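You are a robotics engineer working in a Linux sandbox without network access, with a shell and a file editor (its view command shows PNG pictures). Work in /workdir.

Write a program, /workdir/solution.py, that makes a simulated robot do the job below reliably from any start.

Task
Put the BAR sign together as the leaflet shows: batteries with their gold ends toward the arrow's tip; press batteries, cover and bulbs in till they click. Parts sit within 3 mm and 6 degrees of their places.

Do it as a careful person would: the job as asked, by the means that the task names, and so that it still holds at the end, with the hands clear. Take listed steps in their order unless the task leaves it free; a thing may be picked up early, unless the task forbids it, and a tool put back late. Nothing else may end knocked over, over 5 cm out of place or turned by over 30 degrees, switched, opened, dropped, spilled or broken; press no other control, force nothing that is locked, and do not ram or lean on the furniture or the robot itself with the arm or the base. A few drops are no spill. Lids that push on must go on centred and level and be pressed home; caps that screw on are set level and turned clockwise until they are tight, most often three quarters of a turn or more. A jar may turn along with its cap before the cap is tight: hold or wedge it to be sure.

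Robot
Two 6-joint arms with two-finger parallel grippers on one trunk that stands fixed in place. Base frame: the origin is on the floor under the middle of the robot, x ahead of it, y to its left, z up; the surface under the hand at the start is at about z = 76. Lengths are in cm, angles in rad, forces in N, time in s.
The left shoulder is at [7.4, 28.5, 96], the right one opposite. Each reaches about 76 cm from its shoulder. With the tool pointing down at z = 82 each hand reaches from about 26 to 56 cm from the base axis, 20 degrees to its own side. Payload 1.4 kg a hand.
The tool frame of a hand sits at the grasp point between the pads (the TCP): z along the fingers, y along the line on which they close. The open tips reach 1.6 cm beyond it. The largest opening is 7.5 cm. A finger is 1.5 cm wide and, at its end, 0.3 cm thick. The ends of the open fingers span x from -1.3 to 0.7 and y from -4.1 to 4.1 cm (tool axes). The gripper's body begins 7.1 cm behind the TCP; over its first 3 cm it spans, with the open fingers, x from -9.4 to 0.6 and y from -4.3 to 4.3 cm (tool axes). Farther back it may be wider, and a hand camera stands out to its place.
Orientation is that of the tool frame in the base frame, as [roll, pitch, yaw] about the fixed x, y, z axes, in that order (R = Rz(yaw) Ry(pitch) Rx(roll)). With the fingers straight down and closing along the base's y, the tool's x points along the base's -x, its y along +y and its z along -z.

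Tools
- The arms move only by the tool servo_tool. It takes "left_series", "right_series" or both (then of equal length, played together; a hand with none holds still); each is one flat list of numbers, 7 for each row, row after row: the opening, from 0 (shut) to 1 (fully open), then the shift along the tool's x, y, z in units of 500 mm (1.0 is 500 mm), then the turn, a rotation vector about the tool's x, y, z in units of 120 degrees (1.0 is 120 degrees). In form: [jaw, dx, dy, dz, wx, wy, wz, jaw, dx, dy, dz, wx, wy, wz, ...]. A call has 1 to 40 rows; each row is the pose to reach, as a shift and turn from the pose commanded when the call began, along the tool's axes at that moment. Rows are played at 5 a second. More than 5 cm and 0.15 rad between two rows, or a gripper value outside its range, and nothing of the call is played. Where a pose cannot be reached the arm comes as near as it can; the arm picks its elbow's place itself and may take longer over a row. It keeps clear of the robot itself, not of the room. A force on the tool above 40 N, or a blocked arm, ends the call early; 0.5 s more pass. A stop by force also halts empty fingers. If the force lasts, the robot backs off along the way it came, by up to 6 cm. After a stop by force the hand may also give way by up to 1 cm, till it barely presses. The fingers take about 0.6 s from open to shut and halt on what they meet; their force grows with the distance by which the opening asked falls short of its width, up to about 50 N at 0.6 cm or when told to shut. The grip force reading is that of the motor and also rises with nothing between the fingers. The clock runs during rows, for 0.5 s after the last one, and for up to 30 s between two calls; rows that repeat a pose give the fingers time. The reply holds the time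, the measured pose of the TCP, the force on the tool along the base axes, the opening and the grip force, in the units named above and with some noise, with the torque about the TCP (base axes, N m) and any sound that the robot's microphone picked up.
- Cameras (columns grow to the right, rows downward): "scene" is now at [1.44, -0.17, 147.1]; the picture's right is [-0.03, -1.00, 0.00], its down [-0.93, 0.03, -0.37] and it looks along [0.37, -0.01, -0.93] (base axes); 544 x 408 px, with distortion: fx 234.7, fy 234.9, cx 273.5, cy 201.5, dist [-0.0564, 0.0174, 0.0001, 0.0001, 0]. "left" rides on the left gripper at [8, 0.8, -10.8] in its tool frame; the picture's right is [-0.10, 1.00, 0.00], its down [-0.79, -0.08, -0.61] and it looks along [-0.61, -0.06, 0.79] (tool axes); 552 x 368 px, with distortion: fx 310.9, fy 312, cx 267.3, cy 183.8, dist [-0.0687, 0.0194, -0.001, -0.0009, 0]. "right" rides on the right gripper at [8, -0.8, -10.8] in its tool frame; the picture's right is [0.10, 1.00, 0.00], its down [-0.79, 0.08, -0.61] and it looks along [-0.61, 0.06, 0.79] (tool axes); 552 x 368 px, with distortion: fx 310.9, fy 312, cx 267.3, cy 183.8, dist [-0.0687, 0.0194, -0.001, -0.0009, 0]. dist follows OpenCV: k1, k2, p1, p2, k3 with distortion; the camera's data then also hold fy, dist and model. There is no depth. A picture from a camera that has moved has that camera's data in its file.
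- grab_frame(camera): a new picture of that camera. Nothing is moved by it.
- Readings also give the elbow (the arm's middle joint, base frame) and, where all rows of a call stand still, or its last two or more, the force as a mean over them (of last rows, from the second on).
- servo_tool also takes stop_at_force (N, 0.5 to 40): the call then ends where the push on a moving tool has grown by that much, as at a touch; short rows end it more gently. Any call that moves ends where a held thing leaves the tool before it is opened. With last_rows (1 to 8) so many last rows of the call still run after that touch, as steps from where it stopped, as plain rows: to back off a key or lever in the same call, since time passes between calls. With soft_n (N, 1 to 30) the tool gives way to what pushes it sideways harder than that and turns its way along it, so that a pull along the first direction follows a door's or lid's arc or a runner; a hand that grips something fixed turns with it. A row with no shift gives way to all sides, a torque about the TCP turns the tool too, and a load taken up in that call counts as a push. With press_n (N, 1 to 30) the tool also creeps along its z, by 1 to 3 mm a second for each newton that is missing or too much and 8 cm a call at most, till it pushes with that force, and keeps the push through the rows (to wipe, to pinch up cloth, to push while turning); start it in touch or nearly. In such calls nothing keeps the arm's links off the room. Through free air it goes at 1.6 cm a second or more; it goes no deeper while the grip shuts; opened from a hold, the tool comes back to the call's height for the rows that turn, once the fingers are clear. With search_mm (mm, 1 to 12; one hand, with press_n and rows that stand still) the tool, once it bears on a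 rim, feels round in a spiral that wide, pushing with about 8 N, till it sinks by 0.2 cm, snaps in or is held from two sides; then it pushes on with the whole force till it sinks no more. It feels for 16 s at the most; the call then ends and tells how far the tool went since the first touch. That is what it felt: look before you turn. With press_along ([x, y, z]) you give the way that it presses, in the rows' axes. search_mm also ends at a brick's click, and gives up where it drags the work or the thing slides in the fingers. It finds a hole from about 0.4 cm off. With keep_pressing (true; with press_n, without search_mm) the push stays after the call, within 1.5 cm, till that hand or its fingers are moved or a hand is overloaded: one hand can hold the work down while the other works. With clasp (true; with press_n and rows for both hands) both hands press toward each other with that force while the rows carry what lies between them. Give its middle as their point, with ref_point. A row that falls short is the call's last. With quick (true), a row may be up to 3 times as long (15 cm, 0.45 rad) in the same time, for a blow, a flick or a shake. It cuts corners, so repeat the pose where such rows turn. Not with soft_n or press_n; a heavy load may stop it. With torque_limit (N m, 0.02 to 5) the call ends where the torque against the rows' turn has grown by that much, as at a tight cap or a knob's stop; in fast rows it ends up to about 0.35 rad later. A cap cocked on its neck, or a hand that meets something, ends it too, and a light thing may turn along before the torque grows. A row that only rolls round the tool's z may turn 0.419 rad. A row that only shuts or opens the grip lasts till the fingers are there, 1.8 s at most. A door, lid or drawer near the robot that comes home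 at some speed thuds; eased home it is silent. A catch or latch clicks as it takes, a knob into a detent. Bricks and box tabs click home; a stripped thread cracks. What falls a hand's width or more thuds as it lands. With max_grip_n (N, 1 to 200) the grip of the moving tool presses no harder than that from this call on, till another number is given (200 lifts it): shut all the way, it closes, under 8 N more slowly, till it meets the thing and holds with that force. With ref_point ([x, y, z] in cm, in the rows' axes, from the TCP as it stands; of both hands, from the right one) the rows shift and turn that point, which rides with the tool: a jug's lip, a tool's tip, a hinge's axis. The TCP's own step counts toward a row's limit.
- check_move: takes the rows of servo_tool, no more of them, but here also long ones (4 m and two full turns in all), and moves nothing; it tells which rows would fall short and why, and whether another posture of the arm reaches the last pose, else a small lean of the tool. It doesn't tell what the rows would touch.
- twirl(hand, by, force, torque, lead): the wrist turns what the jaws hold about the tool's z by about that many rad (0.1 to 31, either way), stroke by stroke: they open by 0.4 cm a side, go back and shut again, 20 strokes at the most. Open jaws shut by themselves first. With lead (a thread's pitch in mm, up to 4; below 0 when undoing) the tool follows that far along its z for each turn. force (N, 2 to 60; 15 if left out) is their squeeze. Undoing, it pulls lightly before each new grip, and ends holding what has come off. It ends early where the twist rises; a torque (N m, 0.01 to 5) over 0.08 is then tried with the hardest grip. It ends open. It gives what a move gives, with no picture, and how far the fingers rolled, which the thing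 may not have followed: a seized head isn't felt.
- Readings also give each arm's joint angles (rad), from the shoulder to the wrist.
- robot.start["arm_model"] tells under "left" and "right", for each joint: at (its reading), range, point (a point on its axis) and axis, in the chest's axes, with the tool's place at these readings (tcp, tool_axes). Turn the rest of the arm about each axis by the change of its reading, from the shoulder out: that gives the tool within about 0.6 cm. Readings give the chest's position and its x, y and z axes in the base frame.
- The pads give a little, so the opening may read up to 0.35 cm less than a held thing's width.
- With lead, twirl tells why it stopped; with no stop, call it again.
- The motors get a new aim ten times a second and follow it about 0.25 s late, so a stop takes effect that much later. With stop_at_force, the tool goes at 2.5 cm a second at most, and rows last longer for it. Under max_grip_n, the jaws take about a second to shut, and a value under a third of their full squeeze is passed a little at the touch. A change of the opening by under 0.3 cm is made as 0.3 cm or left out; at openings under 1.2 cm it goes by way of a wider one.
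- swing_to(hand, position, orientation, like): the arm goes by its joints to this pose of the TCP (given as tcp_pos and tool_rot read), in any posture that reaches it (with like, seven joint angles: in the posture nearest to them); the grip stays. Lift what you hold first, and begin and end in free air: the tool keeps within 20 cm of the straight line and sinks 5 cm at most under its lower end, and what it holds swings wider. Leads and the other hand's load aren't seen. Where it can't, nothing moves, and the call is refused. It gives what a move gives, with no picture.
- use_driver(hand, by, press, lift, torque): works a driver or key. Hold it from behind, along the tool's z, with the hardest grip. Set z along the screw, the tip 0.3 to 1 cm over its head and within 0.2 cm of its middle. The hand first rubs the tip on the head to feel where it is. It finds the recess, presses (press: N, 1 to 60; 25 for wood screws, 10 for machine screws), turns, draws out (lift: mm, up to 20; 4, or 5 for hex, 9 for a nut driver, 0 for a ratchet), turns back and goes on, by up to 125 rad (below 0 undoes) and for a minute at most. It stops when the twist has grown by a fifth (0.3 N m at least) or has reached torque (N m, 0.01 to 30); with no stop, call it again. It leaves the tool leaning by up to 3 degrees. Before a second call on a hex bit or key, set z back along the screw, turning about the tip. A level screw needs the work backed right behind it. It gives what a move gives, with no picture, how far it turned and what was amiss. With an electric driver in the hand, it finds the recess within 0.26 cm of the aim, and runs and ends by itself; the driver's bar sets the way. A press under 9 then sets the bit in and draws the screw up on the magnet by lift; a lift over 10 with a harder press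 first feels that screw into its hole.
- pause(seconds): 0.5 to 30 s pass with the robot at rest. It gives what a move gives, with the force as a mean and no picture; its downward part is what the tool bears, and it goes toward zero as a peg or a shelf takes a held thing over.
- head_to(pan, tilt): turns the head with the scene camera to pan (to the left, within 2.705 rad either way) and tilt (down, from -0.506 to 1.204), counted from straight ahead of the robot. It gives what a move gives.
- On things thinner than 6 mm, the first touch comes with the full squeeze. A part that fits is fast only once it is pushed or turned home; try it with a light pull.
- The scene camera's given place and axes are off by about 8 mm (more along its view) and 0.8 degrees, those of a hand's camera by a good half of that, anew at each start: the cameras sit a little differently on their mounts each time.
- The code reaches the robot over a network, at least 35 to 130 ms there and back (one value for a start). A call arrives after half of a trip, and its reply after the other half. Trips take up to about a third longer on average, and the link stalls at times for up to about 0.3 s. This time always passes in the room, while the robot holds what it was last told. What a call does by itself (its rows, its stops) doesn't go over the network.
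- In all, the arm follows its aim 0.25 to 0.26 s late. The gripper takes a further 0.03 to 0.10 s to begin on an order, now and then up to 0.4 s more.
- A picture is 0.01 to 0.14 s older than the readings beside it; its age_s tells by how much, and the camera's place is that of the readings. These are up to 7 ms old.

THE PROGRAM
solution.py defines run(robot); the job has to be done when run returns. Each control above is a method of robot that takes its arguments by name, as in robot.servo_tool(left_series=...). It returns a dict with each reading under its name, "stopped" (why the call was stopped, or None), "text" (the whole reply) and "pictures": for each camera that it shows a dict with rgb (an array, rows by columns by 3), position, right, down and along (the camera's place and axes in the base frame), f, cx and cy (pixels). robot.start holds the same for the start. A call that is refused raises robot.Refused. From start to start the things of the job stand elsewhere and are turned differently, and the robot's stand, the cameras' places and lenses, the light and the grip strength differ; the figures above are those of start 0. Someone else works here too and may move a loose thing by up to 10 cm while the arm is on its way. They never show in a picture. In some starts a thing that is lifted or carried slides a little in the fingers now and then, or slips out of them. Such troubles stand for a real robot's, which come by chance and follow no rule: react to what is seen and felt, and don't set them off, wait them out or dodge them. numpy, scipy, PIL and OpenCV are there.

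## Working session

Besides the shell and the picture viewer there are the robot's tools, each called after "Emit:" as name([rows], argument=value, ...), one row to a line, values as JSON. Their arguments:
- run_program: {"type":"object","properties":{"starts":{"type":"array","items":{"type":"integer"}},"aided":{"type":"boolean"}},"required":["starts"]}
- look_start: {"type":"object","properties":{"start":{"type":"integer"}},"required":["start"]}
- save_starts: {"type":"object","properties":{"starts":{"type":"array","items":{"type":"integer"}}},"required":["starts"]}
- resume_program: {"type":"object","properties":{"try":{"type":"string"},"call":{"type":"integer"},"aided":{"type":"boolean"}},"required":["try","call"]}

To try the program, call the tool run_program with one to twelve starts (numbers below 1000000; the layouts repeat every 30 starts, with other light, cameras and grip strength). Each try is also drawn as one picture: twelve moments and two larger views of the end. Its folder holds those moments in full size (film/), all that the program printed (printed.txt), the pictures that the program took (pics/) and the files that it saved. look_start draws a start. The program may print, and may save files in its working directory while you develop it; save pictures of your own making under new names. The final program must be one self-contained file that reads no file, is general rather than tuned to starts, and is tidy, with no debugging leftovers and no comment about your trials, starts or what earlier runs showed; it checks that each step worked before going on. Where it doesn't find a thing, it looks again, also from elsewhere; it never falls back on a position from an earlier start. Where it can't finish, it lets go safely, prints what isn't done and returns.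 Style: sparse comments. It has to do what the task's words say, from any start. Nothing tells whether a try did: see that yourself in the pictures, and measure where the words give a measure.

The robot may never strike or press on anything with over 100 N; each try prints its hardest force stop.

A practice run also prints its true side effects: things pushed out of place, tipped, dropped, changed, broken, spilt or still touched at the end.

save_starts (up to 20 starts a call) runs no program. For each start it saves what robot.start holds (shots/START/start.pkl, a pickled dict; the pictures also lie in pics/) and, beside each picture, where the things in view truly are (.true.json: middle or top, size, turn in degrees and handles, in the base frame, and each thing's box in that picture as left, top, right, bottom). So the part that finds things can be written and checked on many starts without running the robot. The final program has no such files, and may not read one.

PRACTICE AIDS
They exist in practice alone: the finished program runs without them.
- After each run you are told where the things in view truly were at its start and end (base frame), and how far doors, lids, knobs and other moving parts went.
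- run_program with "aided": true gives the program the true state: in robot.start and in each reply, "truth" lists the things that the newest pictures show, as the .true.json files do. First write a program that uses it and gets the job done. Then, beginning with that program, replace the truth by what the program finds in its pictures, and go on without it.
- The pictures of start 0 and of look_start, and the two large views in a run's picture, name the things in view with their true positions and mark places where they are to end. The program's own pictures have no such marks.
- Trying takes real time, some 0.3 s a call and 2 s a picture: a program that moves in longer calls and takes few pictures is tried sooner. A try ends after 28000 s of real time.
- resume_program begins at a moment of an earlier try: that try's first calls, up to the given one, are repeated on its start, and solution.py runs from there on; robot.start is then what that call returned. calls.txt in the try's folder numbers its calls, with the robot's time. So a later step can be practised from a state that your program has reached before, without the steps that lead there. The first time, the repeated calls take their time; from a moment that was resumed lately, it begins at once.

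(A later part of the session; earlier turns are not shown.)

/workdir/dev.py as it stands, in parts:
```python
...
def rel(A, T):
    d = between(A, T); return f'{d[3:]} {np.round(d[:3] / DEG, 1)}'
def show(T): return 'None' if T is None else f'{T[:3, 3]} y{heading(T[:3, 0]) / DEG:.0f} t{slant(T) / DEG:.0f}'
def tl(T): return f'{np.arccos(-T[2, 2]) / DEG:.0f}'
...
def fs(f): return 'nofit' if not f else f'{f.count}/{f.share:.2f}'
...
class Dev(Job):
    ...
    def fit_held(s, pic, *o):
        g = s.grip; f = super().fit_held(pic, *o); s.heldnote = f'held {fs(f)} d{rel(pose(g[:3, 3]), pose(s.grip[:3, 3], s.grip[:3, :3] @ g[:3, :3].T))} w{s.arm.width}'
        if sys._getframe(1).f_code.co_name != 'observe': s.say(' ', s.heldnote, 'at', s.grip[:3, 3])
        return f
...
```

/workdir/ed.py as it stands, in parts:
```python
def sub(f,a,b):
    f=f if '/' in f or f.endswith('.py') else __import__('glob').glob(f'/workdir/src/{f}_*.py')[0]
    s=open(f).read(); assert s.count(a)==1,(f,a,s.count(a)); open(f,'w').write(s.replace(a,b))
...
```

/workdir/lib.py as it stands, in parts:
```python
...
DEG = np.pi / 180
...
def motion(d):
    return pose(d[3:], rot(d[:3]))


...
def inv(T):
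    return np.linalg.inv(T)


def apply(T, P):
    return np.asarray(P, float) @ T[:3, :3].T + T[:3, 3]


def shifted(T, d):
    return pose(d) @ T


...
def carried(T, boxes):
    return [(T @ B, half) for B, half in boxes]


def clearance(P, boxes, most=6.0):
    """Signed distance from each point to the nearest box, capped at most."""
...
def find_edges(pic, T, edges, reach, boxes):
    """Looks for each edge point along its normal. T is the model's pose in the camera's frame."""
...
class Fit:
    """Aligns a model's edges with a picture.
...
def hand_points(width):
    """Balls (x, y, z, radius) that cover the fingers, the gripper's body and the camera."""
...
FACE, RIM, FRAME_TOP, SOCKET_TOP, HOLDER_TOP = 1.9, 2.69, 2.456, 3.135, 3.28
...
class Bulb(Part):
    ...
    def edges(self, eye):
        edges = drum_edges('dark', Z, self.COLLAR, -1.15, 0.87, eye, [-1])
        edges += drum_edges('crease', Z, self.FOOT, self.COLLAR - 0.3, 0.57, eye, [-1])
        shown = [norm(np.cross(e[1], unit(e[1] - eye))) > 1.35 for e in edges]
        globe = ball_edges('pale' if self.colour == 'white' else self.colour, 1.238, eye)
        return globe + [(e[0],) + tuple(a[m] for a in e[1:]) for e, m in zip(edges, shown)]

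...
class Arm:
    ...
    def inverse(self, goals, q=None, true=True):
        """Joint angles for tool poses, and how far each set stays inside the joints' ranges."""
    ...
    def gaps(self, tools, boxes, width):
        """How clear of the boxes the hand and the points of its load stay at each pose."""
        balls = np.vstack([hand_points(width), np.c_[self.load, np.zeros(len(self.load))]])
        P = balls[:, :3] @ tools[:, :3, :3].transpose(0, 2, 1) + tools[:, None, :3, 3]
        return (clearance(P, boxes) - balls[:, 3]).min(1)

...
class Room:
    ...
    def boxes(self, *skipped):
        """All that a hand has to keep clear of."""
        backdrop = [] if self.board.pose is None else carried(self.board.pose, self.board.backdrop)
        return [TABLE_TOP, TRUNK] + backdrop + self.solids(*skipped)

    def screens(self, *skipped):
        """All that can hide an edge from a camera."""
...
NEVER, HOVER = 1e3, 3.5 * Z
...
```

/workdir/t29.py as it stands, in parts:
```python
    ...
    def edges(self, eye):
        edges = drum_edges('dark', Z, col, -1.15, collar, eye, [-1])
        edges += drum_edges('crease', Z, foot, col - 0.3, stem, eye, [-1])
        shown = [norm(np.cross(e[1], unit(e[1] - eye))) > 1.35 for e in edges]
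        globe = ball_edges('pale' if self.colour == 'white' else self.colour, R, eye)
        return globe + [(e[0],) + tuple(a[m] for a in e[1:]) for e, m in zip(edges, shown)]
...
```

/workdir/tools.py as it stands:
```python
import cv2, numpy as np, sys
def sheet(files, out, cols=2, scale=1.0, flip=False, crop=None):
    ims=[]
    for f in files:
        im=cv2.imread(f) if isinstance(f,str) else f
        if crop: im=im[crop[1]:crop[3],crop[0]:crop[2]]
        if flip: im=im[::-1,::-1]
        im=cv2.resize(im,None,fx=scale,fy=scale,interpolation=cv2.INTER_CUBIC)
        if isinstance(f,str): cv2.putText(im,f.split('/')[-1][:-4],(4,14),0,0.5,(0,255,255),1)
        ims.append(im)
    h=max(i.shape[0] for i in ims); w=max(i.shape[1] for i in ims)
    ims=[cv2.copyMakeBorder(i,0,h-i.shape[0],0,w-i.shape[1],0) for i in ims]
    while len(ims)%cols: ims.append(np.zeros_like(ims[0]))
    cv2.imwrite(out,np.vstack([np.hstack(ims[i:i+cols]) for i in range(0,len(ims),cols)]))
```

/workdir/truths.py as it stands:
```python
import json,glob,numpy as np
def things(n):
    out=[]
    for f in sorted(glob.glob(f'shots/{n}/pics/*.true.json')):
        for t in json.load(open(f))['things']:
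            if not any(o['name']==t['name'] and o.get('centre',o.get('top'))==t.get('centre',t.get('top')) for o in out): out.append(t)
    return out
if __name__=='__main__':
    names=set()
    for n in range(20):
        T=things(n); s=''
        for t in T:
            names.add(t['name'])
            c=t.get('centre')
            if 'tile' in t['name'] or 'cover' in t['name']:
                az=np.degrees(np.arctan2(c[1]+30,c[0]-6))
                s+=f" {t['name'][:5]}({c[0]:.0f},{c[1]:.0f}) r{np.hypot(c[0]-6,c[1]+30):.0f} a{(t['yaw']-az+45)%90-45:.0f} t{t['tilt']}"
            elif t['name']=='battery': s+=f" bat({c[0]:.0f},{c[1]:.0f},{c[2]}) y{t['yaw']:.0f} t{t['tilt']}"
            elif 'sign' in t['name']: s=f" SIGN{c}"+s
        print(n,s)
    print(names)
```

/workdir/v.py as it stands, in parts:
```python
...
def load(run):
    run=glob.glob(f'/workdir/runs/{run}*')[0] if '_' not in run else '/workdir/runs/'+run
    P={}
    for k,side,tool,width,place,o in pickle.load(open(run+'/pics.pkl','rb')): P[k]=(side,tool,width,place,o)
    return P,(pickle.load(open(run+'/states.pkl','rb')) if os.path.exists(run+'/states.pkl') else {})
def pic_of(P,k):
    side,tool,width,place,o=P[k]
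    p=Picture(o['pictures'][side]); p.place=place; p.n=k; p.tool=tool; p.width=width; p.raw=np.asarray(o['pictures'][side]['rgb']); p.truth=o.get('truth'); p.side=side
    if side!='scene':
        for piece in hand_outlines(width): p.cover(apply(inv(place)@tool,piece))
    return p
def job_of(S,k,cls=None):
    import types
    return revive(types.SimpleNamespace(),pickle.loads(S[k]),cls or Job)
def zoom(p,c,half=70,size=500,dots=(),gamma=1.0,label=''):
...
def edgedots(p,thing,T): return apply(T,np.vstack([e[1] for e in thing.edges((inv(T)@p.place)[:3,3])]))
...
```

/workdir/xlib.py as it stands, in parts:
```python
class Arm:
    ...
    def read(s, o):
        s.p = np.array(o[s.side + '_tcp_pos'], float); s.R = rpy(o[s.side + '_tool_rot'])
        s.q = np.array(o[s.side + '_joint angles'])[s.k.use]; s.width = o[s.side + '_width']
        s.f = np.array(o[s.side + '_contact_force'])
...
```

```bash
cd /workdir; cat dev.py x.py v.py ed.py sumry.py build.sh log.sh; ls runs | tail -20
```

```text
import pickle, sys, os, glob, time
np.set_printoptions(precision=2, suppress=True, linewidth=200)
class Spy:
    def __init__(s, robot, first=0):
        s.r, s.start, s.Refused, s.log, s.n, s.truth, s.loud, s.t = robot, robot.start, robot.Refused, [], first, robot.start.get('truth') or [], False, 0
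    def __getattr__(s, name):
        f = getattr(s.r, name)
        def call(**kw):
            s.n += 1
            o = f(**kw)
            s.last = o; s.t = o.get('t', s.t)
            s.log.append((s.n, name, kw, {k: v for k, v in o.items() if k not in ('pictures', 'truth')}))
            if o.get('truth'): s.truth = o['truth']
            if name == 'grab_frame' and kw['camera'] == 'scene': PICS.append((s.n, 'scene', np.eye(4), 0, JOB[0].eye if JOB and JOB[0].eye is not None else np.eye(4), o))
            if name != 'grab_frame' and (s.loud or o.get('stopped') or o.get('heard')):
                side = 'left' if 'left_series' in kw or kw.get('hand') == 'left' else 'right'
                print('   ', s.n, name[:5], side[0], len(kw.get(side + '_series', [])) // 7, {k: v for k, v in kw.items() if 'series' not in k and k not in ('like', 'position', 'orientation', 'press_along')} or '', np.array(o[side + '_tcp_pos']), 'F', np.array(o[side + '_contact_force']), 'w', o[side + '_width'], (o.get('stopped') or '').replace('; the commanded pose is now the measured one', ' [reset]'), o.get('heard') or '')
            return o
        return call
    def dump(s): pickle.dump(s.log, open('log.pkl', 'wb'))
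    def find(s, part):
        name = {'battery': 'battery', 'cover': 'battery cover'}.get(part.name) or (part.colour + (' letter tile' if 'tile' in part.name else ' globe bulb'))
        T = [t for t in s.truth if t['name'] == name and 'centre' in t]
        if part.pose is not None: T.sort(key=lambda t: norm(np.array(t['centre']) - part.pose[:3, 3]))
        return T[0] if T else None
PICS, JOB = [], []
def brief(t): return '' if t is None else f"T{t['centre']} y{t['yaw']:.0f} t{t['tilt']}"
def rel(A, T):
    d = between(A, T); return f'{d[3:]} {np.round(d[:3] / DEG, 1)}'
def show(T): return 'None' if T is None else f'{T[:3, 3]} y{heading(T[:3, 0]) / DEG:.0f} t{slant(T) / DEG:.0f}'
def tl(T): return f'{np.arccos(-T[2, 2]) / DEG:.0f}'
def save(name, obj): pickle.dump(obj, open(name + '.pkl', 'wb'))
def fs(f): return 'nofit' if not f else f'{f.count}/{f.share:.2f}'
_picture = Arm.picture
def _spy_picture(a, *args, **kw):
    pic = _picture(a, *args, **kw)
    if isinstance(a.robot, Spy):
        PICS.append((a.robot.n, a.side, a.tool, a.width, pic.place, a.robot.last))
        if JOB: STATES[a.robot.n] = pickle.dumps(state(JOB[0]))
    return pic
Arm.picture = _spy_picture
STATES = {}
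def state(job):
    things = job.parts + [job.board, job.sign]
    def plain(v): return ('@arm', job.arms.index(v)) if isinstance(v, Arm) else ('@thing', things.index(v)) if isinstance(v, (Part, Board, Sign)) else v
    return dict(arms=[{k: v for k, v in a.__dict__.items() if k not in ('robot', 'reply')} for a in job.arms],
                things=[{k: plain(v) for k, v in t.__dict__.items() if k not in ('marks', 'holds', 'skewed', 'flanks', 'solid', 'fittings', 'floors', 'frames', 'parts')} for t in things],
                job={k: plain(v) for k, v in job.__dict__.items() if k not in ('robot', 'arms', 'parts', 'board', 'sign')})
def revive(robot, st, cls=None):
    import types
    job = (cls or Dev)(types.SimpleNamespace(start=pickle.load(open('/workdir/shots/0/start.pkl', 'rb')))); job.robot = robot
    things = job.parts + [job.board, job.sign]
    def rich(v): return (job.arms if v[0] == '@arm' else things)[v[1]] if isinstance(v, tuple) and len(v) == 2 and isinstance(v[0], str) and v[0][:1] == '@' else v
    for a, d in zip(job.arms, st['arms']): a.__dict__.update(d); a.robot = robot
    for t, d in zip(things, st['things']): t.__dict__.update({k: rich(v) for k, v in d.items()})
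    job.__dict__.update({k: rich(v) for k, v in st['job'].items()})
    return job
def resume(r, run, call):
    job = revive(r, pickle.loads(pickle.load(open(f'/workdir/runs/{run}/states.pkl', 'rb'))[call])); r.n = call; JOB[:] = [job]
    return job
class Dev(Job):
    def say(s, *a): print(getattr(s.robot, 'n', ''), *a)
    def tr(s, part): return brief(s.robot.find(part)) if isinstance(s.robot, Spy) else ''
    def survey(s, pic):
        new = [p for p in s.parts if p.pose is None]; first = len(new) == 14
        super().survey(pic)
        s.say('board', show(s.board.pose), 'sign', show(s.sign.pose))
        for p in s.loose:
            if p in new and (not first or not len(p.homes) or p.pose is None): print('   ', p.name, show(p.pose), s.tr(p))
    def calibrate(s, arm):
        ok = super().calibrate(arm); s.say('calibrated', arm.side, len(arm.sightings)); return ok
    def fit_part(s, part, pic, near, within=3.0):
        f = super().fit_part(part, pic, near, within); s.say(' spot', part.name, fs(f), show(f.pose) if f else '', s.tr(part)); return f
    def plan(s, part, seat, *a, **k):
        w = super().plan(part, seat, *a, **k)
        s.say(' plan', part.name, w and f'{w[0]:.1f} {w[1].side} tilt {tl(w[3])} span {w[2][1]:.1f} direct {w[4]}'); return w
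    def advance(s, name, seat):
        STATES[s.robot.n] = pickle.dumps(state(s))
        s.say('ADVANCE', name, seat[:2, 3], 't', round(s.robot.t), 'real', round(time.time() - T0)); return super().advance(name, seat)
    def fit_held(s, pic, *o):
        g = s.grip; f = super().fit_held(pic, *o); s.heldnote = f'held {fs(f)} d{rel(pose(g[:3, 3]), pose(s.grip[:3, 3], s.grip[:3, :3] @ g[:3, :3].T))} w{s.arm.width}'
        if sys._getframe(1).f_code.co_name != 'observe': s.say(' ', s.heldnote, 'at', s.grip[:3, 3])
        return f
    def fit_target(s, *a, **k):
        f = super().fit_target(*a, **k); s.targetnote = fs(f); return f
    def observe(s, seat, **k):
        off = super().observe(seat, **k)
        s.say('  obs', off, np.round(rotvec((s.part.pose @ inv(s.place))[:3, :3]) / DEG, 1), 'sign', s.targetnote, s.heldnote, s.tr(s.part)); return off
    def press(s, seat):
        ok = super().press(seat); s.say('  pressed', ok); return ok
    def set_down(s, seat=None):
        s.say(' set down', 'aside' * (seat is None)); return super().set_down(seat)
    def turn(s, part):
        s.say(' TURN', part.name); return super().turn(part)
    def free(s, part, *a):
        s.say(' FREE', part.name); return super().free(part, *a)
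    def seated(s, part, *a):
        ok = super().seated(part, *a); s.say('  seated', ok, s.tr(part)); return ok
    def review(s):
        s.say(' REVIEW'); return super().review()
    def descend(s, arm, tool):
        try: return super().descend(arm, tool)
        finally: s.say('  landed', (arm.tool - tool)[:3, 3])
_run = run
def run(robot):
    global T0
    T0 = time.time()
    spy = Spy(robot)
    out, sys.stdout = sys.stdout, open('out.txt', 'w', buffering=1)
    try: main(spy)
    except Exception:
        import traceback; traceback.print_exc(file=sys.stdout); print('EXC', traceback.format_exc()[-200:], file=out)
    finally: spy.dump(); save('pics', PICS); save('states', STATES); sys.stdout = out
def fresh(r):
    job = Dev(r); JOB[:] = [job]; return job
def main(r):
    global Job
    def Job(robot):
        job = Dev(robot); JOB[:] = [job]; return job
    _run(r)
# usage: python3 v.py run call[:what[:half]] ...   (draws the state's model edges over the picture, as known at the NEXT picture)
import sys
exec(open('/workdir/lib.py').read()); exec(open('/workdir/dev.py').read())
from tools import sheet
def load(run):
    run=glob.glob(f'/workdir/runs/{run}*')[0] if '_' not in run else '/workdir/runs/'+run
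    P={}
    for k,side,tool,width,place,o in pickle.load(open(run+'/pics.pkl','rb')): P[k]=(side,tool,width,place,o)
    return P,(pickle.load(open(run+'/states.pkl','rb')) if os.path.exists(run+'/states.pkl') else {})
def pic_of(P,k):
    side,tool,width,place,o=P[k]
    p=Picture(o['pictures'][side]); p.place=place; p.n=k; p.tool=tool; p.width=width; p.raw=np.asarray(o['pictures'][side]['rgb']); p.truth=o.get('truth'); p.side=side
    if side!='scene':
        for piece in hand_outlines(width): p.cover(apply(inv(place)@tool,piece))
    return p
def job_of(S,k,cls=None):
    import types
    return revive(types.SimpleNamespace(),pickle.loads(S[k]),cls or Job)
def zoom(p,c,half=70,size=500,dots=(),gamma=1.0,label=''):
    c=p.pixels(np.array(c,float)) if len(c)==3 else np.array(c,float)
    k=size/(2*half)*(1 if p.side=='scene' else -1)
    M=np.array([[k,0,size/2-k*c[0]],[0,k,size/2-k*c[1]]])
    im=cv2.warpAffine((255*(p.raw[...,::-1]/255.)**gamma).astype(np.uint8),M,(size,size),flags=cv2.INTER_CUBIC)
    for D,col in dots:
        D=np.array(D,float)
        if not len(D): continue
        for u in (p.pixels(D) if D.shape[1]==3 else D)@M[:,:2].T+M[:,2]:
            if np.abs(u).max()<5000: cv2.circle(im,tuple(int(a) for a in np.round(u*4)),5,col,-1,cv2.LINE_AA,2)
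    cv2.putText(im,f'{p.n} {label}',(4,16),0,.6,(0,255,255),1)
    return im
def edgedots(p,thing,T): return apply(T,np.vstack([e[1] for e in thing.edges((inv(T)@p.place)[:3,3])]))
def whole(p,gamma=1.0):
    im=(255*(p.raw[...,::-1]/255.)**gamma).astype(np.uint8)
    im=np.ascontiguousarray(im if p.side=='scene' else im[::-1,::-1]); cv2.putText(im,f'{p.n}',(4,16),0,.6,(0,255,255),1); return im
if __name__=='__main__':
    P,S=load(sys.argv[1]); ims=[whole(pic_of(P,int(k)),.8) for k in sys.argv[2:]]
    ims=[cv2.resize(i,(552,368)) for i in ims]
    while len(ims)%3 and len(ims)>3: ims.append(ims[0]*0)
    cv2.imwrite('v/a.png',np.vstack([np.hstack(ims[i:i+3]) for i in range(0,len(ims),3)]))
def sub(f,a,b):
    f=f if '/' in f or f.endswith('.py') else __import__('glob').glob(f'/workdir/src/{f}_*.py')[0]
    s=open(f).read(); assert s.count(a)==1,(f,a,s.count(a)); open(f,'w').write(s.replace(a,b))
def cut(f,a,b,new):
    f=f if '/' in f or f.endswith('.py') else __import__('glob').glob(f'/workdir/src/{f}_*.py')[0]
    s=open(f).read(); assert s.count(a)==1,(f,a,s.count(a)); i=s.index(a); j=s.index(b,i+1) if b else len(s); open(f,'w').write(s[:i]+new+s[j:])
import sys,re,glob
for d in sorted(glob.glob(f'/workdir/runs/{sys.argv[1]}*')):
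    L=open(d+'/out.txt').read().split('\n'); out=[]; cur=None
    for l in L:
        m=re.match(r'(\d+) ADVANCE (.*?) \[.* t (\d+) real (\d+)',l)
        if m:
            n=m[2].replace('tile ','').replace(' bulb','')[:3]; out.append(f' {m[1]}:{n}'); last=m
        elif 'pressed False' in l: out.append('p')
        elif 'pressed True' in l: out.append('P')
        elif '  obs' in l: out.append('.')
        elif 'set down' in l: out.append('_')
        elif 'TURN' in l: out.append('<turn>')
        elif 'FREE' in l: out.append('<free>')
        elif 'seated' in l: out.append('S' if 'True' in l else 's')
        elif l.startswith('Trying again'): out.append('['+l[14:].replace('the ','')[:-1]+']')
        elif 'arm was blocked' in l or 'force' in l.lower() and 'reset' in l: out.append('!')
        elif l.startswith(('Giving','Not done','The sign','While','Traceback')): out.append(' || '+l[:90])
    print(d.split('/')[-1],f't{last[3]} real{last[4]}:',''.join(out))
#!/bin/sh
cd /workdir; cat src/*.py > lib.py; cat lib.py "$@" > solution.py
#!/bin/sh
# compact log: log.sh run from-pattern [n]
sed -n "/$2/,\$p" runs/$1/out.txt | sed -e 's/np.float64//g' -e 's/\[ */[/g' -e 's/  */ /g' -e 's/ \]/]/g' | cut -c1-${4:-170} | head -${3:-60}
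019_start12
019_start2
020_start0
020_start2
021_start11
021_start4
021_start8
022_start1
022_start18
022_start5
022_start7
022_start8
023_start5
023_start8
024_start5
024_start8
025_start12
025_start2
025_start5
025_start8
```

```bash
cd /workdir; python3 sumry.py 025; grep -n "Trying again" runs/025_start8/out.txt | head -30; grep -n "Trying again" runs/025_start5/out.txt | head -30
```

```text
025_start12 t1062 real1321:  31:bat...P 56:bat...P 76:cov_ 95:cov...P 116:B_ 135:B...S 154:A_ 170:A...S 189:R_ 204:R...S 223:whi_ 241:whi...P 262:whi_ 279:whi...P 300:whi_ 317:whi............p...p....p...p[white bulb does not go in]_ 415:whi...P 437:yel_ 454:yel[yellow bulb is not where it was] 462:yel.....P 491:yel...P 515:yel...P 538:yel_ 554:yel.........P 593:yel_ 610:yel.........P || The sign is assembled.
025_start2 t861 real1062:  31:bat...P 56:bat...P 76:cov_ 97:cov...P 118:B_ 135:B_ 150:B......S 176:A_ 191:A...S 210:R_ 225:R...S 244:whi_ 264:whi...P 285:whi.......P 318:whi_ 337:whi...P 358:yel...P 383:yel_ 400:yel...P 421:yel...P 444:yel.....P 472:yel_ 489:yel.....P || The sign is assembled.
025_start5 t916 real1042:  31:bat_ 51:bat_ 66:bat...P 86:bat...P 105:cov_ 126:cov...P 147:B<free>_ 166:B_ 180:B...S 200:A_ 215:A...S 235:R_ 250:R...S 269:whi_ 286:whi...P 308:whi....P 333:whi_ 349:whi.....P 377:yel[yellow bulb needs another grip] 387:yel[yellow bulb needs another grip] 394:yel[yellow bulb needs another grip] 403:yel[yellow bulb needs another grip] 414:yel[yellow bulb needs another grip] 425:yel[yellow bulb needs another grip] 432:yel[yellow bulb needs another grip] 439:yel[yellow bulb needs another grip] 448:yel[sign is not where it was]_ 475:yel[sign is not where it was]_ 496:yel[sign is not where it was]_[there is no place for yellow bulb]_[there is no place for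 yellow bulb]_[there is no place for yellow bulb]_[there is no place for yellow bulb]_[there is no place for yellow bulb]_[there is no place for yellow bulb]_[there is no place for yellow bulb] || Giving up: the yellow bulb is not in its place._ || While withdrawing: there is no place for the yellow bulb._ || While withdrawing: there is no place for the yellow bulb. || Not done: yellow bulb, yellow bulb, yellow bulb, yellow bulb, yellow bulb
025_start8 t62 real57:  30:bat_[there is no place for battery]_[there is no place for battery]_[there is no place for battery]_[there is no place for battery]_[there is no place for battery]_[there is no place for battery]_[there is no place for battery]_[there is no place for battery]_[there is no place for battery]_[there is no place for battery]_[there is no place for battery]_[there is no place for battery]_[there is no place for battery]_[there is no place for battery]_[there is no place for battery]_[there is no place for battery]_[there is no place for battery]_[there is no place for battery] || Giving up: the battery is not in its place._ || While withdrawing: there is no place for the battery._ || While withdrawing: there is no place for the battery. || Not done: battery, battery, cover, tile B, tile A, tile R, white bulb, white bulb, white b
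19:Trying again: there is no place for the battery.
21:Trying again: there is no place for the battery.
23:Trying again: there is no place for the battery.
25:Trying again: there is no place for the battery.
27:Trying again: there is no place for the battery.
29:Trying again: there is no place for the battery.
31:Trying again: there is no place for the battery.
33:Trying again: there is no place for the battery.
35:Trying again: there is no place for the battery.
37:Trying again: there is no place for the battery.
39:Trying again: there is no place for the battery.
41:Trying again: there is no place for the battery.
43:Trying again: there is no place for the battery.
45:Trying again: there is no place for the battery.
47:Trying again: there is no place for the battery.
49:Trying again: there is no place for the battery.
51:Trying again: there is no place for the battery.
53:Trying again: there is no place for the battery.
188:Trying again: the yellow bulb needs another grip.
195:Trying again: the yellow bulb needs another grip.
203:Trying again: the yellow bulb needs another grip.
212:Trying again: the yellow bulb needs another grip.
221:Trying again: the yellow bulb needs another grip.
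228:Trying again: the yellow bulb needs another grip.
235:Trying again: the yellow bulb needs another grip.
243:Trying again: the yellow bulb needs another grip.
255:Trying again: the sign is not where it was.
267:Trying again: the sign is not where it was.
279:Trying again: the sign is not where it was.
281:Trying again: there is no place for the yellow bulb.
283:Trying again: there is no place for the yellow bulb.
285:Trying again: there is no place for the yellow bulb.
287:Trying again: there is no place for the yellow bulb.
289:Trying again: there is no place for the yellow bulb.
291:Trying again: there is no place for the yellow bulb.
293:Trying again: there is no place for the yellow bulb.
```

```bash
cd /workdir; ./log.sh 025_start8 'board' 20 200; echo; ./log.sh 025_start5 '^377 ADV' 22 200;  ./log.sh 025_start5 '^439 ADV' 50 200
```

```text
5 board [59.62 -10.84 77.2] y-89 t0 sign [59.67 10.03 77.2] y-89 t0
 battery [38.31 21.85 76.7] y117 t5 T[39.7, 21.7, 76.7] y122 t0
 battery [42.3 12.29 76.72] y-153 t4 T[43.4, 12.4, 77.3] y-154 t24
 cover [75.79 -44.41 77.8] y-91 t21 T[76.4, -44.4, 78.0] y85 t18
 tile B [70.41 -25.74 78.05] y63 t3 T[71.5, -25.9, 78.2] y61 t0
 tile A [61.13 -30.37 78.03] y-85 t7 T[62.3, -30.5, 78.2] y-82 t0
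 tile R [64.14 -49.35 77.96] y-153 t21 T[65.2, -49.8, 78.0] y27 t19
17 calibrated left 6
30 calibrated right 6
30 ADVANCE battery [-13.27 1.49] t 62 real 57
33 spot battery 62/0.91 [43.61 12.77 77.47] y25 t18 T[43.4, 12.4, 77.3] y-154 t24
35 spot battery 62/0.91 [38.32 21.36 76.64] y122 t2 T[39.7, 21.7, 76.7] y122 t0
35 plan battery 13.1 left tilt 35 span 1.4 direct True
37 spot battery 57/0.84 [42.41 12.18 77.36] y-154 t11 T[43.4, 12.4, 77.3] y-154 t24
39 spot battery 60/0.88 [42.24 12.1 77.25] y-154 t17 T[43.4, 12.4, 77.3] y-154 t24
40 landed [0.03 -0.01 -0.01]
43 held 20/0.95 d[-0.19 -0.01 -0.15] [-0. -0.7 -0.2] w1.29 at [-0.02 -0.01 1.]
43 set down 
Trying again: there is no place for the battery.
43 set down 

377 ADVANCE yellow bulb [9.6 6.] t 641 real 795
380 spot yellow bulb 49/0.94 [54.83 -28.41 80.76] y-75 t0 T[54.7, -26.5, 79.9] y-90 t0
380 plan yellow bulb 20.6 right tilt 55 span 2.5 direct True
382 spot yellow bulb 21/0.88 [55.9 -28.11 80.66] y102 t76 T[54.7, -26.5, 79.9] y-90 t0
384 spot yellow bulb 28/0.97 [54.68 -28.31 80.63] y-28 t76 T[54.7, -26.5, 79.9] y-90 t0
Trying again: the yellow bulb needs another grip.
385 REVIEW
387 board [60.64 -12.43 77.2] y-90 t0 sign [60.68 8.38 77.2] y-90 t0
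387 ADVANCE yellow bulb [9.6 6.] t 668 real 817
389 spot yellow bulb 51/0.98 [54.84 -28.39 80.71] y-84 t0 T[54.7, -26.5, 79.9] y-90 t0
389 plan yellow bulb 21.0 right tilt 55 span 2.5 direct True
391 spot yellow bulb 17/0.71 [55.92 -28.22 80.69] y67 t76 T[54.7, -26.5, 79.9] y-90 t0
Trying again: the yellow bulb needs another grip.
392 REVIEW
394 board [60.64 -12.43 77.2] y-90 t0 sign [60.68 8.38 77.2] y-90 t0
394 ADVANCE yellow bulb [9.6 6.] t 682 real 829
396 spot yellow bulb 48/0.92 [55. -28.5 80.73] y-96 t0 T[54.7, -26.5, 79.9] y-90 t0
396 plan yellow bulb 21.0 right tilt 55 span 2.5 direct True
398 spot yellow bulb 15/0.65 [55.66 -28.17 80.72] y87 t76 T[54.7, -26.5, 79.9] y-90 t0
400 spot yellow bulb 33/0.87 [54.88 -28.14 80.38] y-27 t76 T[54.7, -26.5, 79.9] y-90 t0
Trying again: the yellow bulb needs another grip.
401 REVIEW
439 ADVANCE yellow bulb [9.6 6.] t 788 real 916
441 spot yellow bulb 50/0.96 [54.87 -28.34 80.82] y-88 t0 T[54.7, -26.5, 79.9] y-90 t0
441 plan yellow bulb 20.7 right tilt 55 span 2.5 direct True
443 spot yellow bulb 14/0.82 [56.32 -28.18 80.6] y125 t76 T[54.7, -26.5, 79.9] y-90 t0
445 spot yellow bulb 33/0.89 [54.55 -28.35 80.46] y24 t76 T[54.7, -26.5, 79.9] y-90 t0
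Trying again: the yellow bulb needs another grip.
446 REVIEW
448 board [60.64 -12.43 77.2] y-90 t0 sign [60.7 8.37 77.2] y-90 t0
448 ADVANCE yellow bulb [9.6 6.] t 811 real 935
450 spot yellow bulb 51/0.98 [54.84 -28.56 80.69] y-83 t1 T[54.7, -26.5, 79.9] y-90 t0
450 plan yellow bulb 21.1 right tilt 55 span 2.5 direct True
452 spot yellow bulb 17/0.71 [55.94 -28.16 80.65] y120 t74 T[54.7, -26.5, 79.9] y-90 t0
454 spot yellow bulb 40/1.00 [54.67 -28.41 80.8] y-89 t0 T[54.7, -26.5, 79.9] y-90 t0
456 spot yellow bulb 21/0.84 [56.14 -28.13 80.66] y105 t77 T[54.7, -26.5, 79.9] y-90 t0
458 spot yellow bulb 41/0.95 [54.8 -28.34 80.91] y-91 t0 T[54.7, -26.5, 79.9] y-90 t0
459 landed [-0.06 0.09 -0.14]
462 held 30/0.77 d[0.13 -0.01 -0.2] [0.3 -3. -0.9] w2.3 at [-0.21 -0.01 0.37]
Trying again: the sign is not where it was.
465 set down 
467 held 35/0.76 d[0. 0. -0.01] [0.1 0.2 -0.2] w2.27 at [-0.15 -0.02 0.29]
473 spot yellow bulb 66/0.92 [39.78 -0.37 79.04] y76 t1 T[40.4, 1.6, 78.0] y-15 t0
473 REVIEW
475 board [60.64 -12.43 77.2] y-90 t0 sign [60.69 8.37 77.2] y-89 t0
475 ADVANCE yellow bulb [9.6 6.] t 875 real 996
477 spot yellow bulb 58/0.94 [40.38 -0.29 78.87] y-12 t1 T[40.4, 1.6, 78.0] y-15 t0
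477 plan yellow bulb 20.9 right tilt 55 span 2.5 direct True
479 spot yellow bulb 55/0.76 [39.95 -0.12 78.93] y-0 t0 T[40.4, 1.6, 78.0] y-15 t0
480 landed [-0.22 0.06 -0.05]
483 held 40/0.83 d[-0. -0.03 -0.34] [-0.2 0.7 0.6] w2.3 at [-0.24 -0.03 0.23]
Trying again: the sign is not where it was.
486 set down 
488 held 41/0.85 d[0. 0. -0.01] [0.1 0. -0.5] w2.3 at [-0.21 -0.04 0.19]
494 spot yellow bulb 64/0.89 [39.88 -0.35 79.08] y14 t1 T[40.6, 1.7, 78.0] y-15 t0
494 REVIEW
496 board [60.64 -12.43 77.2] y-90 t0 sign [60.69 8.37 77.2] y-90 t0
496 ADVANCE yellow bulb [9.6 6.] t 916 real 1042
498 spot yellow bulb 55/0.89 [40.46 -0.26 78.96] y-20 t0 T[40.6, 1.7, 78.0] y-15 t0
498 plan yellow bulb 20.6 right tilt 55 span 2.5 direct True
500 spot yellow bulb 61/0.85 [40.02 -0.31 79.03] y-10 t1 T[40.6, 1.7, 78.0] y-15 t0
501 landed [-0.02 -0.05 -0.02]
504 held 40/0.82 d[-0.12 -0.02 -0.23] [-0.4 1.6 1.2] w2.34 at [-0.37 -0.02 0.41]
Trying again: the sign is not where it was.
507 set down 
Trying again: there is no place for the yellow bulb.
508 set down 
Trying again: there is no place for the yellow bulb.
508 set down 
Trying again: there is no place for the yellow bulb.
508 set down 
Trying again: there is no place for the yellow bulb.
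```

```bash
cd /workdir; cat p1.py; ./log.sh 025_start12 '^317 ADV' 60 190
```

```text
from lib import *
import pickle,time,sys,types
from truths import things
np.set_printoptions(precision=1, suppress=True, linewidth=200)
def tname(part): return {'battery':'battery','cover':'battery cover'}.get(part.name) or (part.colour+(' letter tile' if 'tile' in part.name else ' globe bulb'))
def layout(n,cls=Planner):
    room=cls(types.SimpleNamespace(start=pickle.load(open(f'shots/{n}/start.pkl','rb')))); T=things(n)
    Bs=np.array([t['centre'] for t in T if 'bulb' in t['name']])
    room.board.pose=level((Bs[:,0].min()+11.6,Bs[:,1].max()+16,77.2),-np.pi/2); room.move_sign(room.board.pose@pose((-20.55,.5,0)))
    for part in room.parts[::-1]:
        t=[t for t in T if t['name']==tname(part)][0]; T.remove(t); P=level(t['centre'],t['yaw']*DEG)
        if 'bulb' in part.name: P=pose(np.array(t['centre'])+.85*Z)
        elif t['tilt']>5 and (part.name!='battery' or 76.8<t['centre'][2]<77.8):
            g=room.ground(part); best=None
            for w in range(36):
                Q=pose(t['centre'],rot(rot(Z*w*10*DEG)@X*t['tilt']*DEG)@P[:3,:3]); H=apply(Q,part.hull); e=(g(H)-H[:,2]).max()
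                if best is None or e<best[0]: best=e,Q
            P=part.tidy(best[1])
        part.pose=P
    return room
def tl(T): return f'{np.arccos(-T[2,2])/DEG:.0f}'
def simulate(room,seats=SEATS):
    out=[]
    for name,seat in seats:
        part=min((p for p in room.parts if p.name==name and not p.fitted),key=lambda p:norm(p.pose[:3,3]-(room.sign.pose@seat)[:3,3])); s=name[:3]+name[-1]+':'
        for k in range(4):
            way=room.plan(part,seat)
            if not way: s+='NONE'; break
            c,arm,hold,tool,direct=way; tw=(heading(hold[0][:3,1])/DEG+45)%90-45; s+=f'{arm.side[0].upper()}{tl(tool)}'+(f'w{tw:.0f}' if abs(tw)>1 and part.skewed else '')
            sc,st=room.seatings(arm,part,seat,[hold])
            if direct: s+=f'>{tl(st[0])}({c:.0f})'; break
            stops=room.stops(part); dc,dt=room.set_downs(arm,part,stops,hold); i=(dc+room.onward(part,seat,stops)).argmin(); part.pose=stops[i]; s+=f'({c:.0f})_'
        part.pose=room.sign.pose@seat; part.seat=seat; out.append(s)
    return ' '.join(out)
if __name__=='__main__':
    for n in map(int,sys.argv[2:]):
        t=time.time(); print(n,simulate(layout(n),SEATS[:int(sys.argv[1])]),round(time.time()-t),flush=True)
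317 ADVANCE white bulb [0. -5.] t 585 real 688
317 plan white bulb 0.4 left tilt 15 span 2.5 direct True
320 spot white bulb 58/0.88 [35.55 -9.35 79.22] y-8 t1 T[34.5, -9.0, 78.0] y-60 t0
321 landed [-0.12 0.05 0.03]
324 held 44/0.90 d[-0.05 0.01 0.02] [0.8 -2.7 -0.5] w2.4 at [-0.34 0.01 0.67]
326 obs [-0.11 -0.26 3.46] [-0.3 0.4 0.] sign 381/0.95 held 40/0.82 d[0.01 -0.01 -0.02] [0.4 0.2 -0.2] w2.4 T[55.7, 20.0, 84.9] y-29 t2
328 obs [-0.13 0.1 1.33] [0.9 0.1 -0.1] sign 367/0.92 held 42/0.86 d[0. 0.01 -0.01] [-0.7 0. 0.4] w2.4 T[55.7, 20.3, 82.7] y-29 t3
331 obs [0.02 -0.03 0.87] [-0.4 0.7 0.4] sign 228/0.91 held 29/0.72 d[-0. 0. 0.02] [0.7 0.4 -0.4] w2.4 T[55.8, 20.2, 82.3] y-29 t2
334 obs [-0.04 0. 1.52] [0.5 0.1 -0.2] sign 369/0.93 held 40/0.78 d[0.01 -0.01 -0.04] [-0.4 -0. 0.2] w2.4 T[55.8, 20.2, 82.9] y-30 t2
337 obs [0.02 -0.12 0.88] [-1. -0.3 0.2] sign 235/0.87 held 35/0.83 d[-0.01 0. 0.03] [0.4 -0.2 -0.2] w2.4 T[55.8, 20.1, 82.3] y-29 t1
340 obs [-0.18 0.15 1.61] [0.6 0.4 -0.] sign 362/0.92 held 43/0.84 d[0.01 0. -0.04] [-0.4 0.5 0.2] w2.4 T[55.7, 20.4, 83.0] y-29 t2
343 obs [-0.19 0.07 0.88] [-0.4 -0.2 0.2] sign 171/0.90 held 30/0.75 d[-0.02 -0. 0.06] [0.1 -0.5 -0.1] w2.4 T[55.6, 20.3, 82.3] y-29 t2
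346 obs [-0.07 -0.1 1.45] [0.6 0.6 -0.3] sign 338/0.92 held 41/0.82 d[0.01 -0. -0.05] [-0.2 0.5 0.1] w2.4 T[55.7, 20.1, 82.8] y-30 t2
349 obs [-0.1 -0.2 0.9] [-0. 0.4 0.1] sign 234/0.90 held 36/0.86 d[-0. -0. 0.01] [-0.1 0.4 0.] w2.4 T[55.7, 20.0, 82.3] y-29 t2
352 obs [0. 0.06 1.31] [-0.3 0.4 0.1] sign 361/0.92 held 43/0.86 d[0.01 0.01 -0.04] [0.4 -0.2 -0.2] w2.4 T[55.8, 20.2, 82.7] y-29 t2
355 obs [0.07 0.04 0.85] [0.5 -0.3 -0.2] sign 238/0.86 held 32/0.80 d[-0.02 -0. 0.07] [-0.2 -0.1 0.1] w2.4 T[55.9, 20.3, 82.3] y-29 t2
362 obs [-0.33 0.07 0.92] [1. 1.1 -0.4] sign 349/0.91 held 36/0.78 d[-0.01 0. -0.02] [0.1 1.1 -0.1] w2.4 T[55.5, 20.3, 82.3] y-30 t4
362 pressed False
365 obs [-0.23 0.11 1.58] [-0.2 0.3 0.2] sign 371/0.93 held 43/0.86 d[0.01 -0. -0.03] [0.1 0.2 -0.] w2.4 T[55.6, 20.3, 83.0] y-29 t2
368 obs [-0.18 0.16 0.87] [-0.4 -0.1 0.] sign 212/0.87 held 32/0.80 d[-0.01 0.01 0.03] [0.5 -0.3 -0.3] w2.4 T[55.6, 20.4, 82.3] y-29 t2
375 obs [-0.68 0.19 0.95] [0.2 0.9 -0.1] sign 352/0.91 held 43/0.84 d[-0. -0.02 -0.01] [-0.2 0.4 0.1] w2.4 T[55.1, 20.4, 82.4] y-29 t3
375 pressed False
378 obs [0.16 -0.13 2.31] [0.6 0. -0.1] sign 363/0.91 held 45/0.88 d[-0. 0. -0.01] [-0.4 0.2 0.2] w2.4 T[55.9, 20.1, 83.7] y-29 t2
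380 obs [0.08 -0.13 1.57] [-0.2 0.4 0.] sign 355/0.90 held 43/0.86 d[0.01 0. -0.03] [0.1 0.2 -0.1] w2.4 T[55.9, 20.1, 83.0] y-29 t2
383 obs [0.04 0. 0.87] [0.1 -0.2 -0.2] sign 220/0.87 held 31/0.76 d[-0. -0. 0.02] [0. -0.4 -0.] w2.4 T[55.8, 20.2, 82.3] y-29 t2
390 obs [-0.43 0.02 0.97] [2.1 1.3 -0.6] sign 320/0.89 held 44/0.90 d[-0. -0. -0.04] [-0.6 1.9 0.4] w2.4 T[55.4, 20.3, 82.4] y-30 t4
390 pressed False
393 obs [-0.14 -0.02 1.34] [-0.7 0.2 0.2] sign 347/0.92 held 46/0.90 d[0. 0. -0.] [0.5 -0.3 -0.3] w2.4 T[55.7, 20.2, 82.7] y-29 t2
396 obs [-0.05 -0.01 0.91] [0. -0.7 -0.2] sign 242/0.89 held 33/0.79 d[-0.01 0. 0.] [0. -0.7 -0.] w2.4 T[55.7, 20.2, 82.3] y-29 t2
403 obs [-0.47 0.05 1.21] [1.1 1.8 -0.4] sign 359/0.91 held 40/0.80 d[0.01 -0. -0.03] [0.1 1.8 -0.1] w2.4 T[55.3, 20.3, 82.6] y-30 t4
403 pressed False
Trying again: the white bulb does not go in.
405 set down 
407 held 47/0.94 d[-0.02 0. 0.06] [0.4 -0.7 -0.3] w2.4 at [-0.37 0. 0.61]
413 spot white bulb 64/0.97 [35.45 7.13 78.99] y19 t2 T[34.6, 7.4, 78.0] y-45 t0
413 REVIEW
415 board [61.59 -0.6 77.2] y-89 t0 sign [61.76 20.15 77.2] y-89 t0
415 ADVANCE white bulb [0. -5.] t 719 real 913
417 spot white bulb 57/0.95 [35.44 7.18 78.98] y-5 t1 T[34.6, 7.4, 78.0] y-45 t0
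417 plan white bulb 0.4 left tilt 15 span 2.5 direct True
419 spot white bulb 62/0.94 [35.37 7.11 79.08] y-6 t1 T[34.6, 7.4, 78.0] y-45 t0
420 landed [-0. 0.01 -0.06]
423 held 41/0.84 d[-0.05 0.01 0.03] [0.6 -2.9 -0.3] w2.4 at [-0.27 0.01 0.57]
425 obs [-0.14 0.02 3.5] [0. 1.1 -0.1] sign 442/0.94 held 45/0.90 d[0.02 0.01 -0.09] [0.2 1.1 -0.1] w2.4 T[55.7, 20.1, 84.8] y0 t3
427 obs [-0.14 0.02 1.09] [0.5 0.4 -0.] sign 371/0.93 held 40/0.82 d[-0.02 -0. 0.07] [-0.2 -0.4 0.1] w2.4 T[55.7, 20.1, 82.4] y1 t3
430 obs [0.15 0.01 0.06] [0.2 0.9 -0.2] sign 348/0.92 held 33/0.89 d[0.01 0. -0.05] [-0.3 0.8 0.2] w2.4 T[56.0, 20.1, 81.3] y0 t2
 432 servo l 5 [55.65 19.87 82.21] F [-3.1 -0.1 14.4] w 2.4 snap
432 pressed True
437 ADVANCE yellow bulb [9.6 6.] t 750 real 956
440 spot yellow bulb 46/0.88 [55.96 -16.53 80.78] y-89 t1 T[54.7, -16.5, 79.9] y-90 t0
440 plan yellow bulb 15.4 right tilt 15 span 2.5 direct False
442 spot yellow bulb 49/0.94 [56.03 -16.44 80.72] y-4 t1 T[54.7, -16.5, 79.9] y-90 t0
443 landed [-0.03 -0.09 -0.]
446 held 39/0.83 d[-0.13 0. -0.02] [-0.2 -3. 0.1] w2.36 at [-0.38 0. 0.59]
446 set down 
448 held 39/0.81 d[-0.01 0.02 0.01] [0.5 0.1 -0.2] w2.36 at [-0.39 0.02 0.6]
454 spot yellow bulb 50/0.78 [35.47 -13.23 78.8] y22 t0 T[34.1, -13.0, 78.0] y-75 t0
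454 ADVANCE yellow bulb [9.6 6.] t 778 real 984
456 spot yellow bulb 46/0.88 [50.26 -16.68 80.74] y-89 t1 T[48.9, -16.5, 79.9] y-90 t0
456 plan yellow bulb 9.4 left tilt 45 span 2.5 direct True
```

```bash
cd /workdir; python3 - <<'E'
exec(open('v.py').read().split("if __name__")[0])
P,S=load('025_start5'); print([k for k in P if 375<k<510])
E
python3 v.py 025_start5 382 384 454 462 464 485
```

```text
[377, 380, 382, 384, 387, 389, 391, 394, 396, 398, 400, 403, 405, 407, 409, 411, 414, 416, 418, 420, 422, 425, 427, 429, 432, 434, 436, 439, 441, 443, 445, 448, 450, 452, 454, 456, 458, 462, 464, 467, 473, 475, 477, 479, 483, 485, 488, 494, 496, 498, 500, 504, 506]
```

View /workdir/v/a.png

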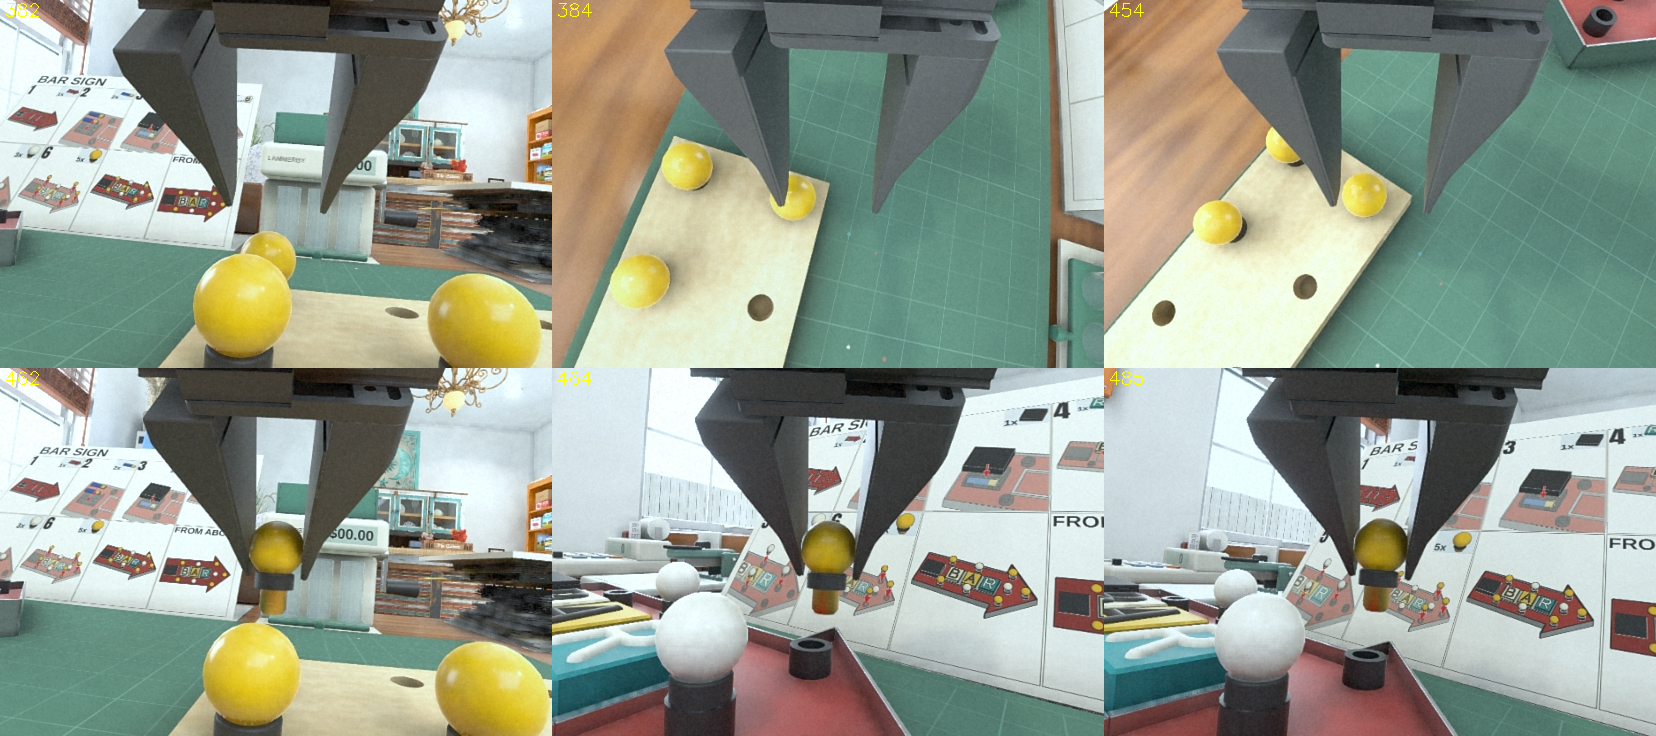

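```bash
cd /workdir; python3 - <<'E'
from ed import *
sub('d',"1.238, eye)","1.21, eye)")
E
./build.sh dev.py x.py; cat > t30.py <<'E'
exec(open('v.py').read().split("if __name__")[0])
import itertools
for run,k in (('025_start5',506),('025_start8',43)):
    P,S=load(run); job=job_of(S,k); p=pic_of(P,k); job.fit_held(p); arm,part=job.arm,job.part
    print(run,part.name,'grip',rel(np.eye(4),job.grip),'tool in part',show(inv(job.grip)),'tilt',tl(inv(job.grip)), 'y axis',inv(job.grip)[:3,1],'x',inv(job.grip)[:3,0])
    stops=job.stops(part); hold=(inv(job.grip),job.width)
    print(len(stops), np.unique(np.round(stops[:,:3,3]),axis=0).tolist())
    turns=[t for t in part.twins if t[2,2]>.9999]
    tools=stops[:,None]@np.array(turns)[None]@hold[0]; tools=tools.reshape(-1,4,4)
    m=arm.inverse(shifted(tools,HOVER))[1]; print('reach',(m>.015).sum(),len(m))
    arm.load=np.zeros((0,3)); g=arm.gaps(tools[m>.015],job.boxes(part),job.width+part.room); print('gaps',np.sort(g)[::-1][:8])
    T=tools[m>.015][g.argmax()]; B=hand_points(job.width+part.room); c=clearance(apply(T,B[:,:3]),job.boxes(part))-B[:,3]; print(B[c.argmin()],T[:3,3])
E
python3 t30.py
```

```text
025_start5 yellow bulb grip [-0.37 -0.05  0.35] [  79.4 -100.5  -41. ] tool in part [-0.17 -0.46 -0.13] y-101 t123 tilt 57 y axis [-0.97  0.25 -0.03] x [-0.11 -0.53 -0.84]
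23 [[35.0, -25.0, 79.0], [35.0, -21.0, 79.0], [35.0, -17.0, 79.0], [35.0, -13.0, 79.0], [35.0, -9.0, 79.0], [35.0, -5.0, 79.0], [35.0, -1.0, 79.0], [35.0, 3.0, 79.0], [40.0, -25.0, 79.0], [40.0, -21.0, 79.0], [40.0, -17.0, 79.0], [40.0, -13.0, 79.0], [40.0, -9.0, 79.0], [40.0, -5.0, 79.0], [40.0, -1.0, 79.0], [40.0, 3.0, 79.0], [51.0, -21.0, 80.0], [51.0, -17.0, 80.0], [51.0, -13.0, 80.0], [51.0, -9.0, 80.0], [56.0, -20.0, 80.0], [56.0, -16.0, 80.0], [56.0, -12.0, 80.0]]
reach 263 552
gaps [1.13 1.13 1.13 1.13 1.13 1.13 1.13 1.13]
[0.74 2.21 1.6  0.  ] [50.29 -8.13 79.89]
025_start8 battery grip [-0.02 -0.01  1.01] [177.2  -0.3 -30.4] tool in part [ 0.35 -0.01  0.94] y-0 t161 tilt 19 y axis [-0. -1. -0.] x [ 0.94 -0.   -0.33]
368 [[33.0, 1.0, 77.0], [33.0, 5.0, 77.0], [34.0, -23.0, 77.0], [34.0, -19.0, 77.0], [34.0, -15.0, 77.0], [34.0, -11.0, 77.0], [34.0, -7.0, 77.0], [34.0, -3.0, 77.0], [38.0, 1.0, 77.0], [38.0, 5.0, 77.0], [39.0, -23.0, 77.0], [39.0, -19.0, 77.0], [39.0, -15.0, 77.0], [39.0, -11.0, 77.0], [39.0, -7.0, 77.0], [39.0, -3.0, 77.0], [50.0, -19.0, 78.0], [50.0, -15.0, 78.0], [50.0, -11.0, 78.0], [50.0, -7.0, 78.0], [55.0, -19.0, 78.0], [55.0, -15.0, 78.0], [55.0, -11.0, 78.0]]
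reach 100 368
gaps [-0.1 -0.1 -0.1 -0.1 -0.1 -0.1 -0.1 -0.1]
[0.74 1.71 1.6  0.  ] [33.69  5.09 77.66]
```

```bash
cd /workdir; cat > t31.py <<'E'
exec(open('v.py').read().split("if __name__")[0])
P,S=load('025_start5'); ims=[]
for k in (464,485,506):
    job=job_of(S,k); p=pic_of(P,k); job.fit_held(p); arm=job.arm
    for reaches in ([7, 5, 3, 2], [13, 9, 5, 3, 2], [24, 18, 14, 10, 7, 4, 2, 2]):
        f=Fit(p,job.sign.pose,job.sign.edges,[0.02]*3+[0.7]*3,reaches,job.screens(),pivot=arm.tool)
        print(k,fs(f),f.motion[3:],f.motion[:3]/DEG,f.spread[3:],apply(f.pose,(9.6,6,SOCKET_TOP)))
    T=inv(p.place)@f.pose
    Pp,uv,n,o,seen=find_edges(p,T,job.sign.edges(inv(T)[:3,3]),2,carried(inv(f.pose),job.screens()))
    ims.append(zoom(p,(300,110),190,760,[(edgedots(p,job.sign,f.pose),(255,0,0)),(uv,(0,255,0))],.7))
cv2.imwrite('v/a.png',np.hstack(ims[:2]))
E
python3 t31.py
```

```text
464 60/0.44 [-0.08  0.38  0.18] [ 0.67 -0.52 -0.25] [0.02 0.03 0.04] [66.81 -0.79 80.31]
464 70/0.39 [-0.08  0.5  -0.18] [ 1.57  0.56 -0.08] [0.02 0.02 0.04] [66.44 -0.92 80.52]
464 63/0.47 [-0.67  0.94  0.39] [ 2.27  0.27 -1.04] [0.01 0.02 0.02] [67.   -0.22 80.64]
485 59/0.56 [-0.24  0.39  0.41] [ 0.61 -1.45 -0.88] [0.02 0.02 0.05] [67.15 -0.61 80.31]
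485 54/0.41 [-0.55  0.42  1.02] [ 0.7  -0.99 -0.46] [0.03 0.02 0.07] [67.68 -0.24 80.21]
485 122/0.48 [-0.26  0.36 -0.01] [0.75 0.15 0.44] [0.02 0.02 0.04] [66.72 -0.8  80.55]
506 107/0.42 [-0.1   0.27 -0.06] [ 0.27 -0.23  0.22] [0.02 0.01 0.05] [66.64 -0.94 80.45]
506 143/0.51 [-0.16  0.21  0.11] [ 0.14 -0.15  0.62] [0.01 0.01 0.02] [66.8  -0.88 80.4 ]
506 146/0.53 [-0.16  0.19  0.12] [-0.01 -0.25  0.68] [0.01 0.01 0.03] [66.82 -0.87 80.4 ]
```

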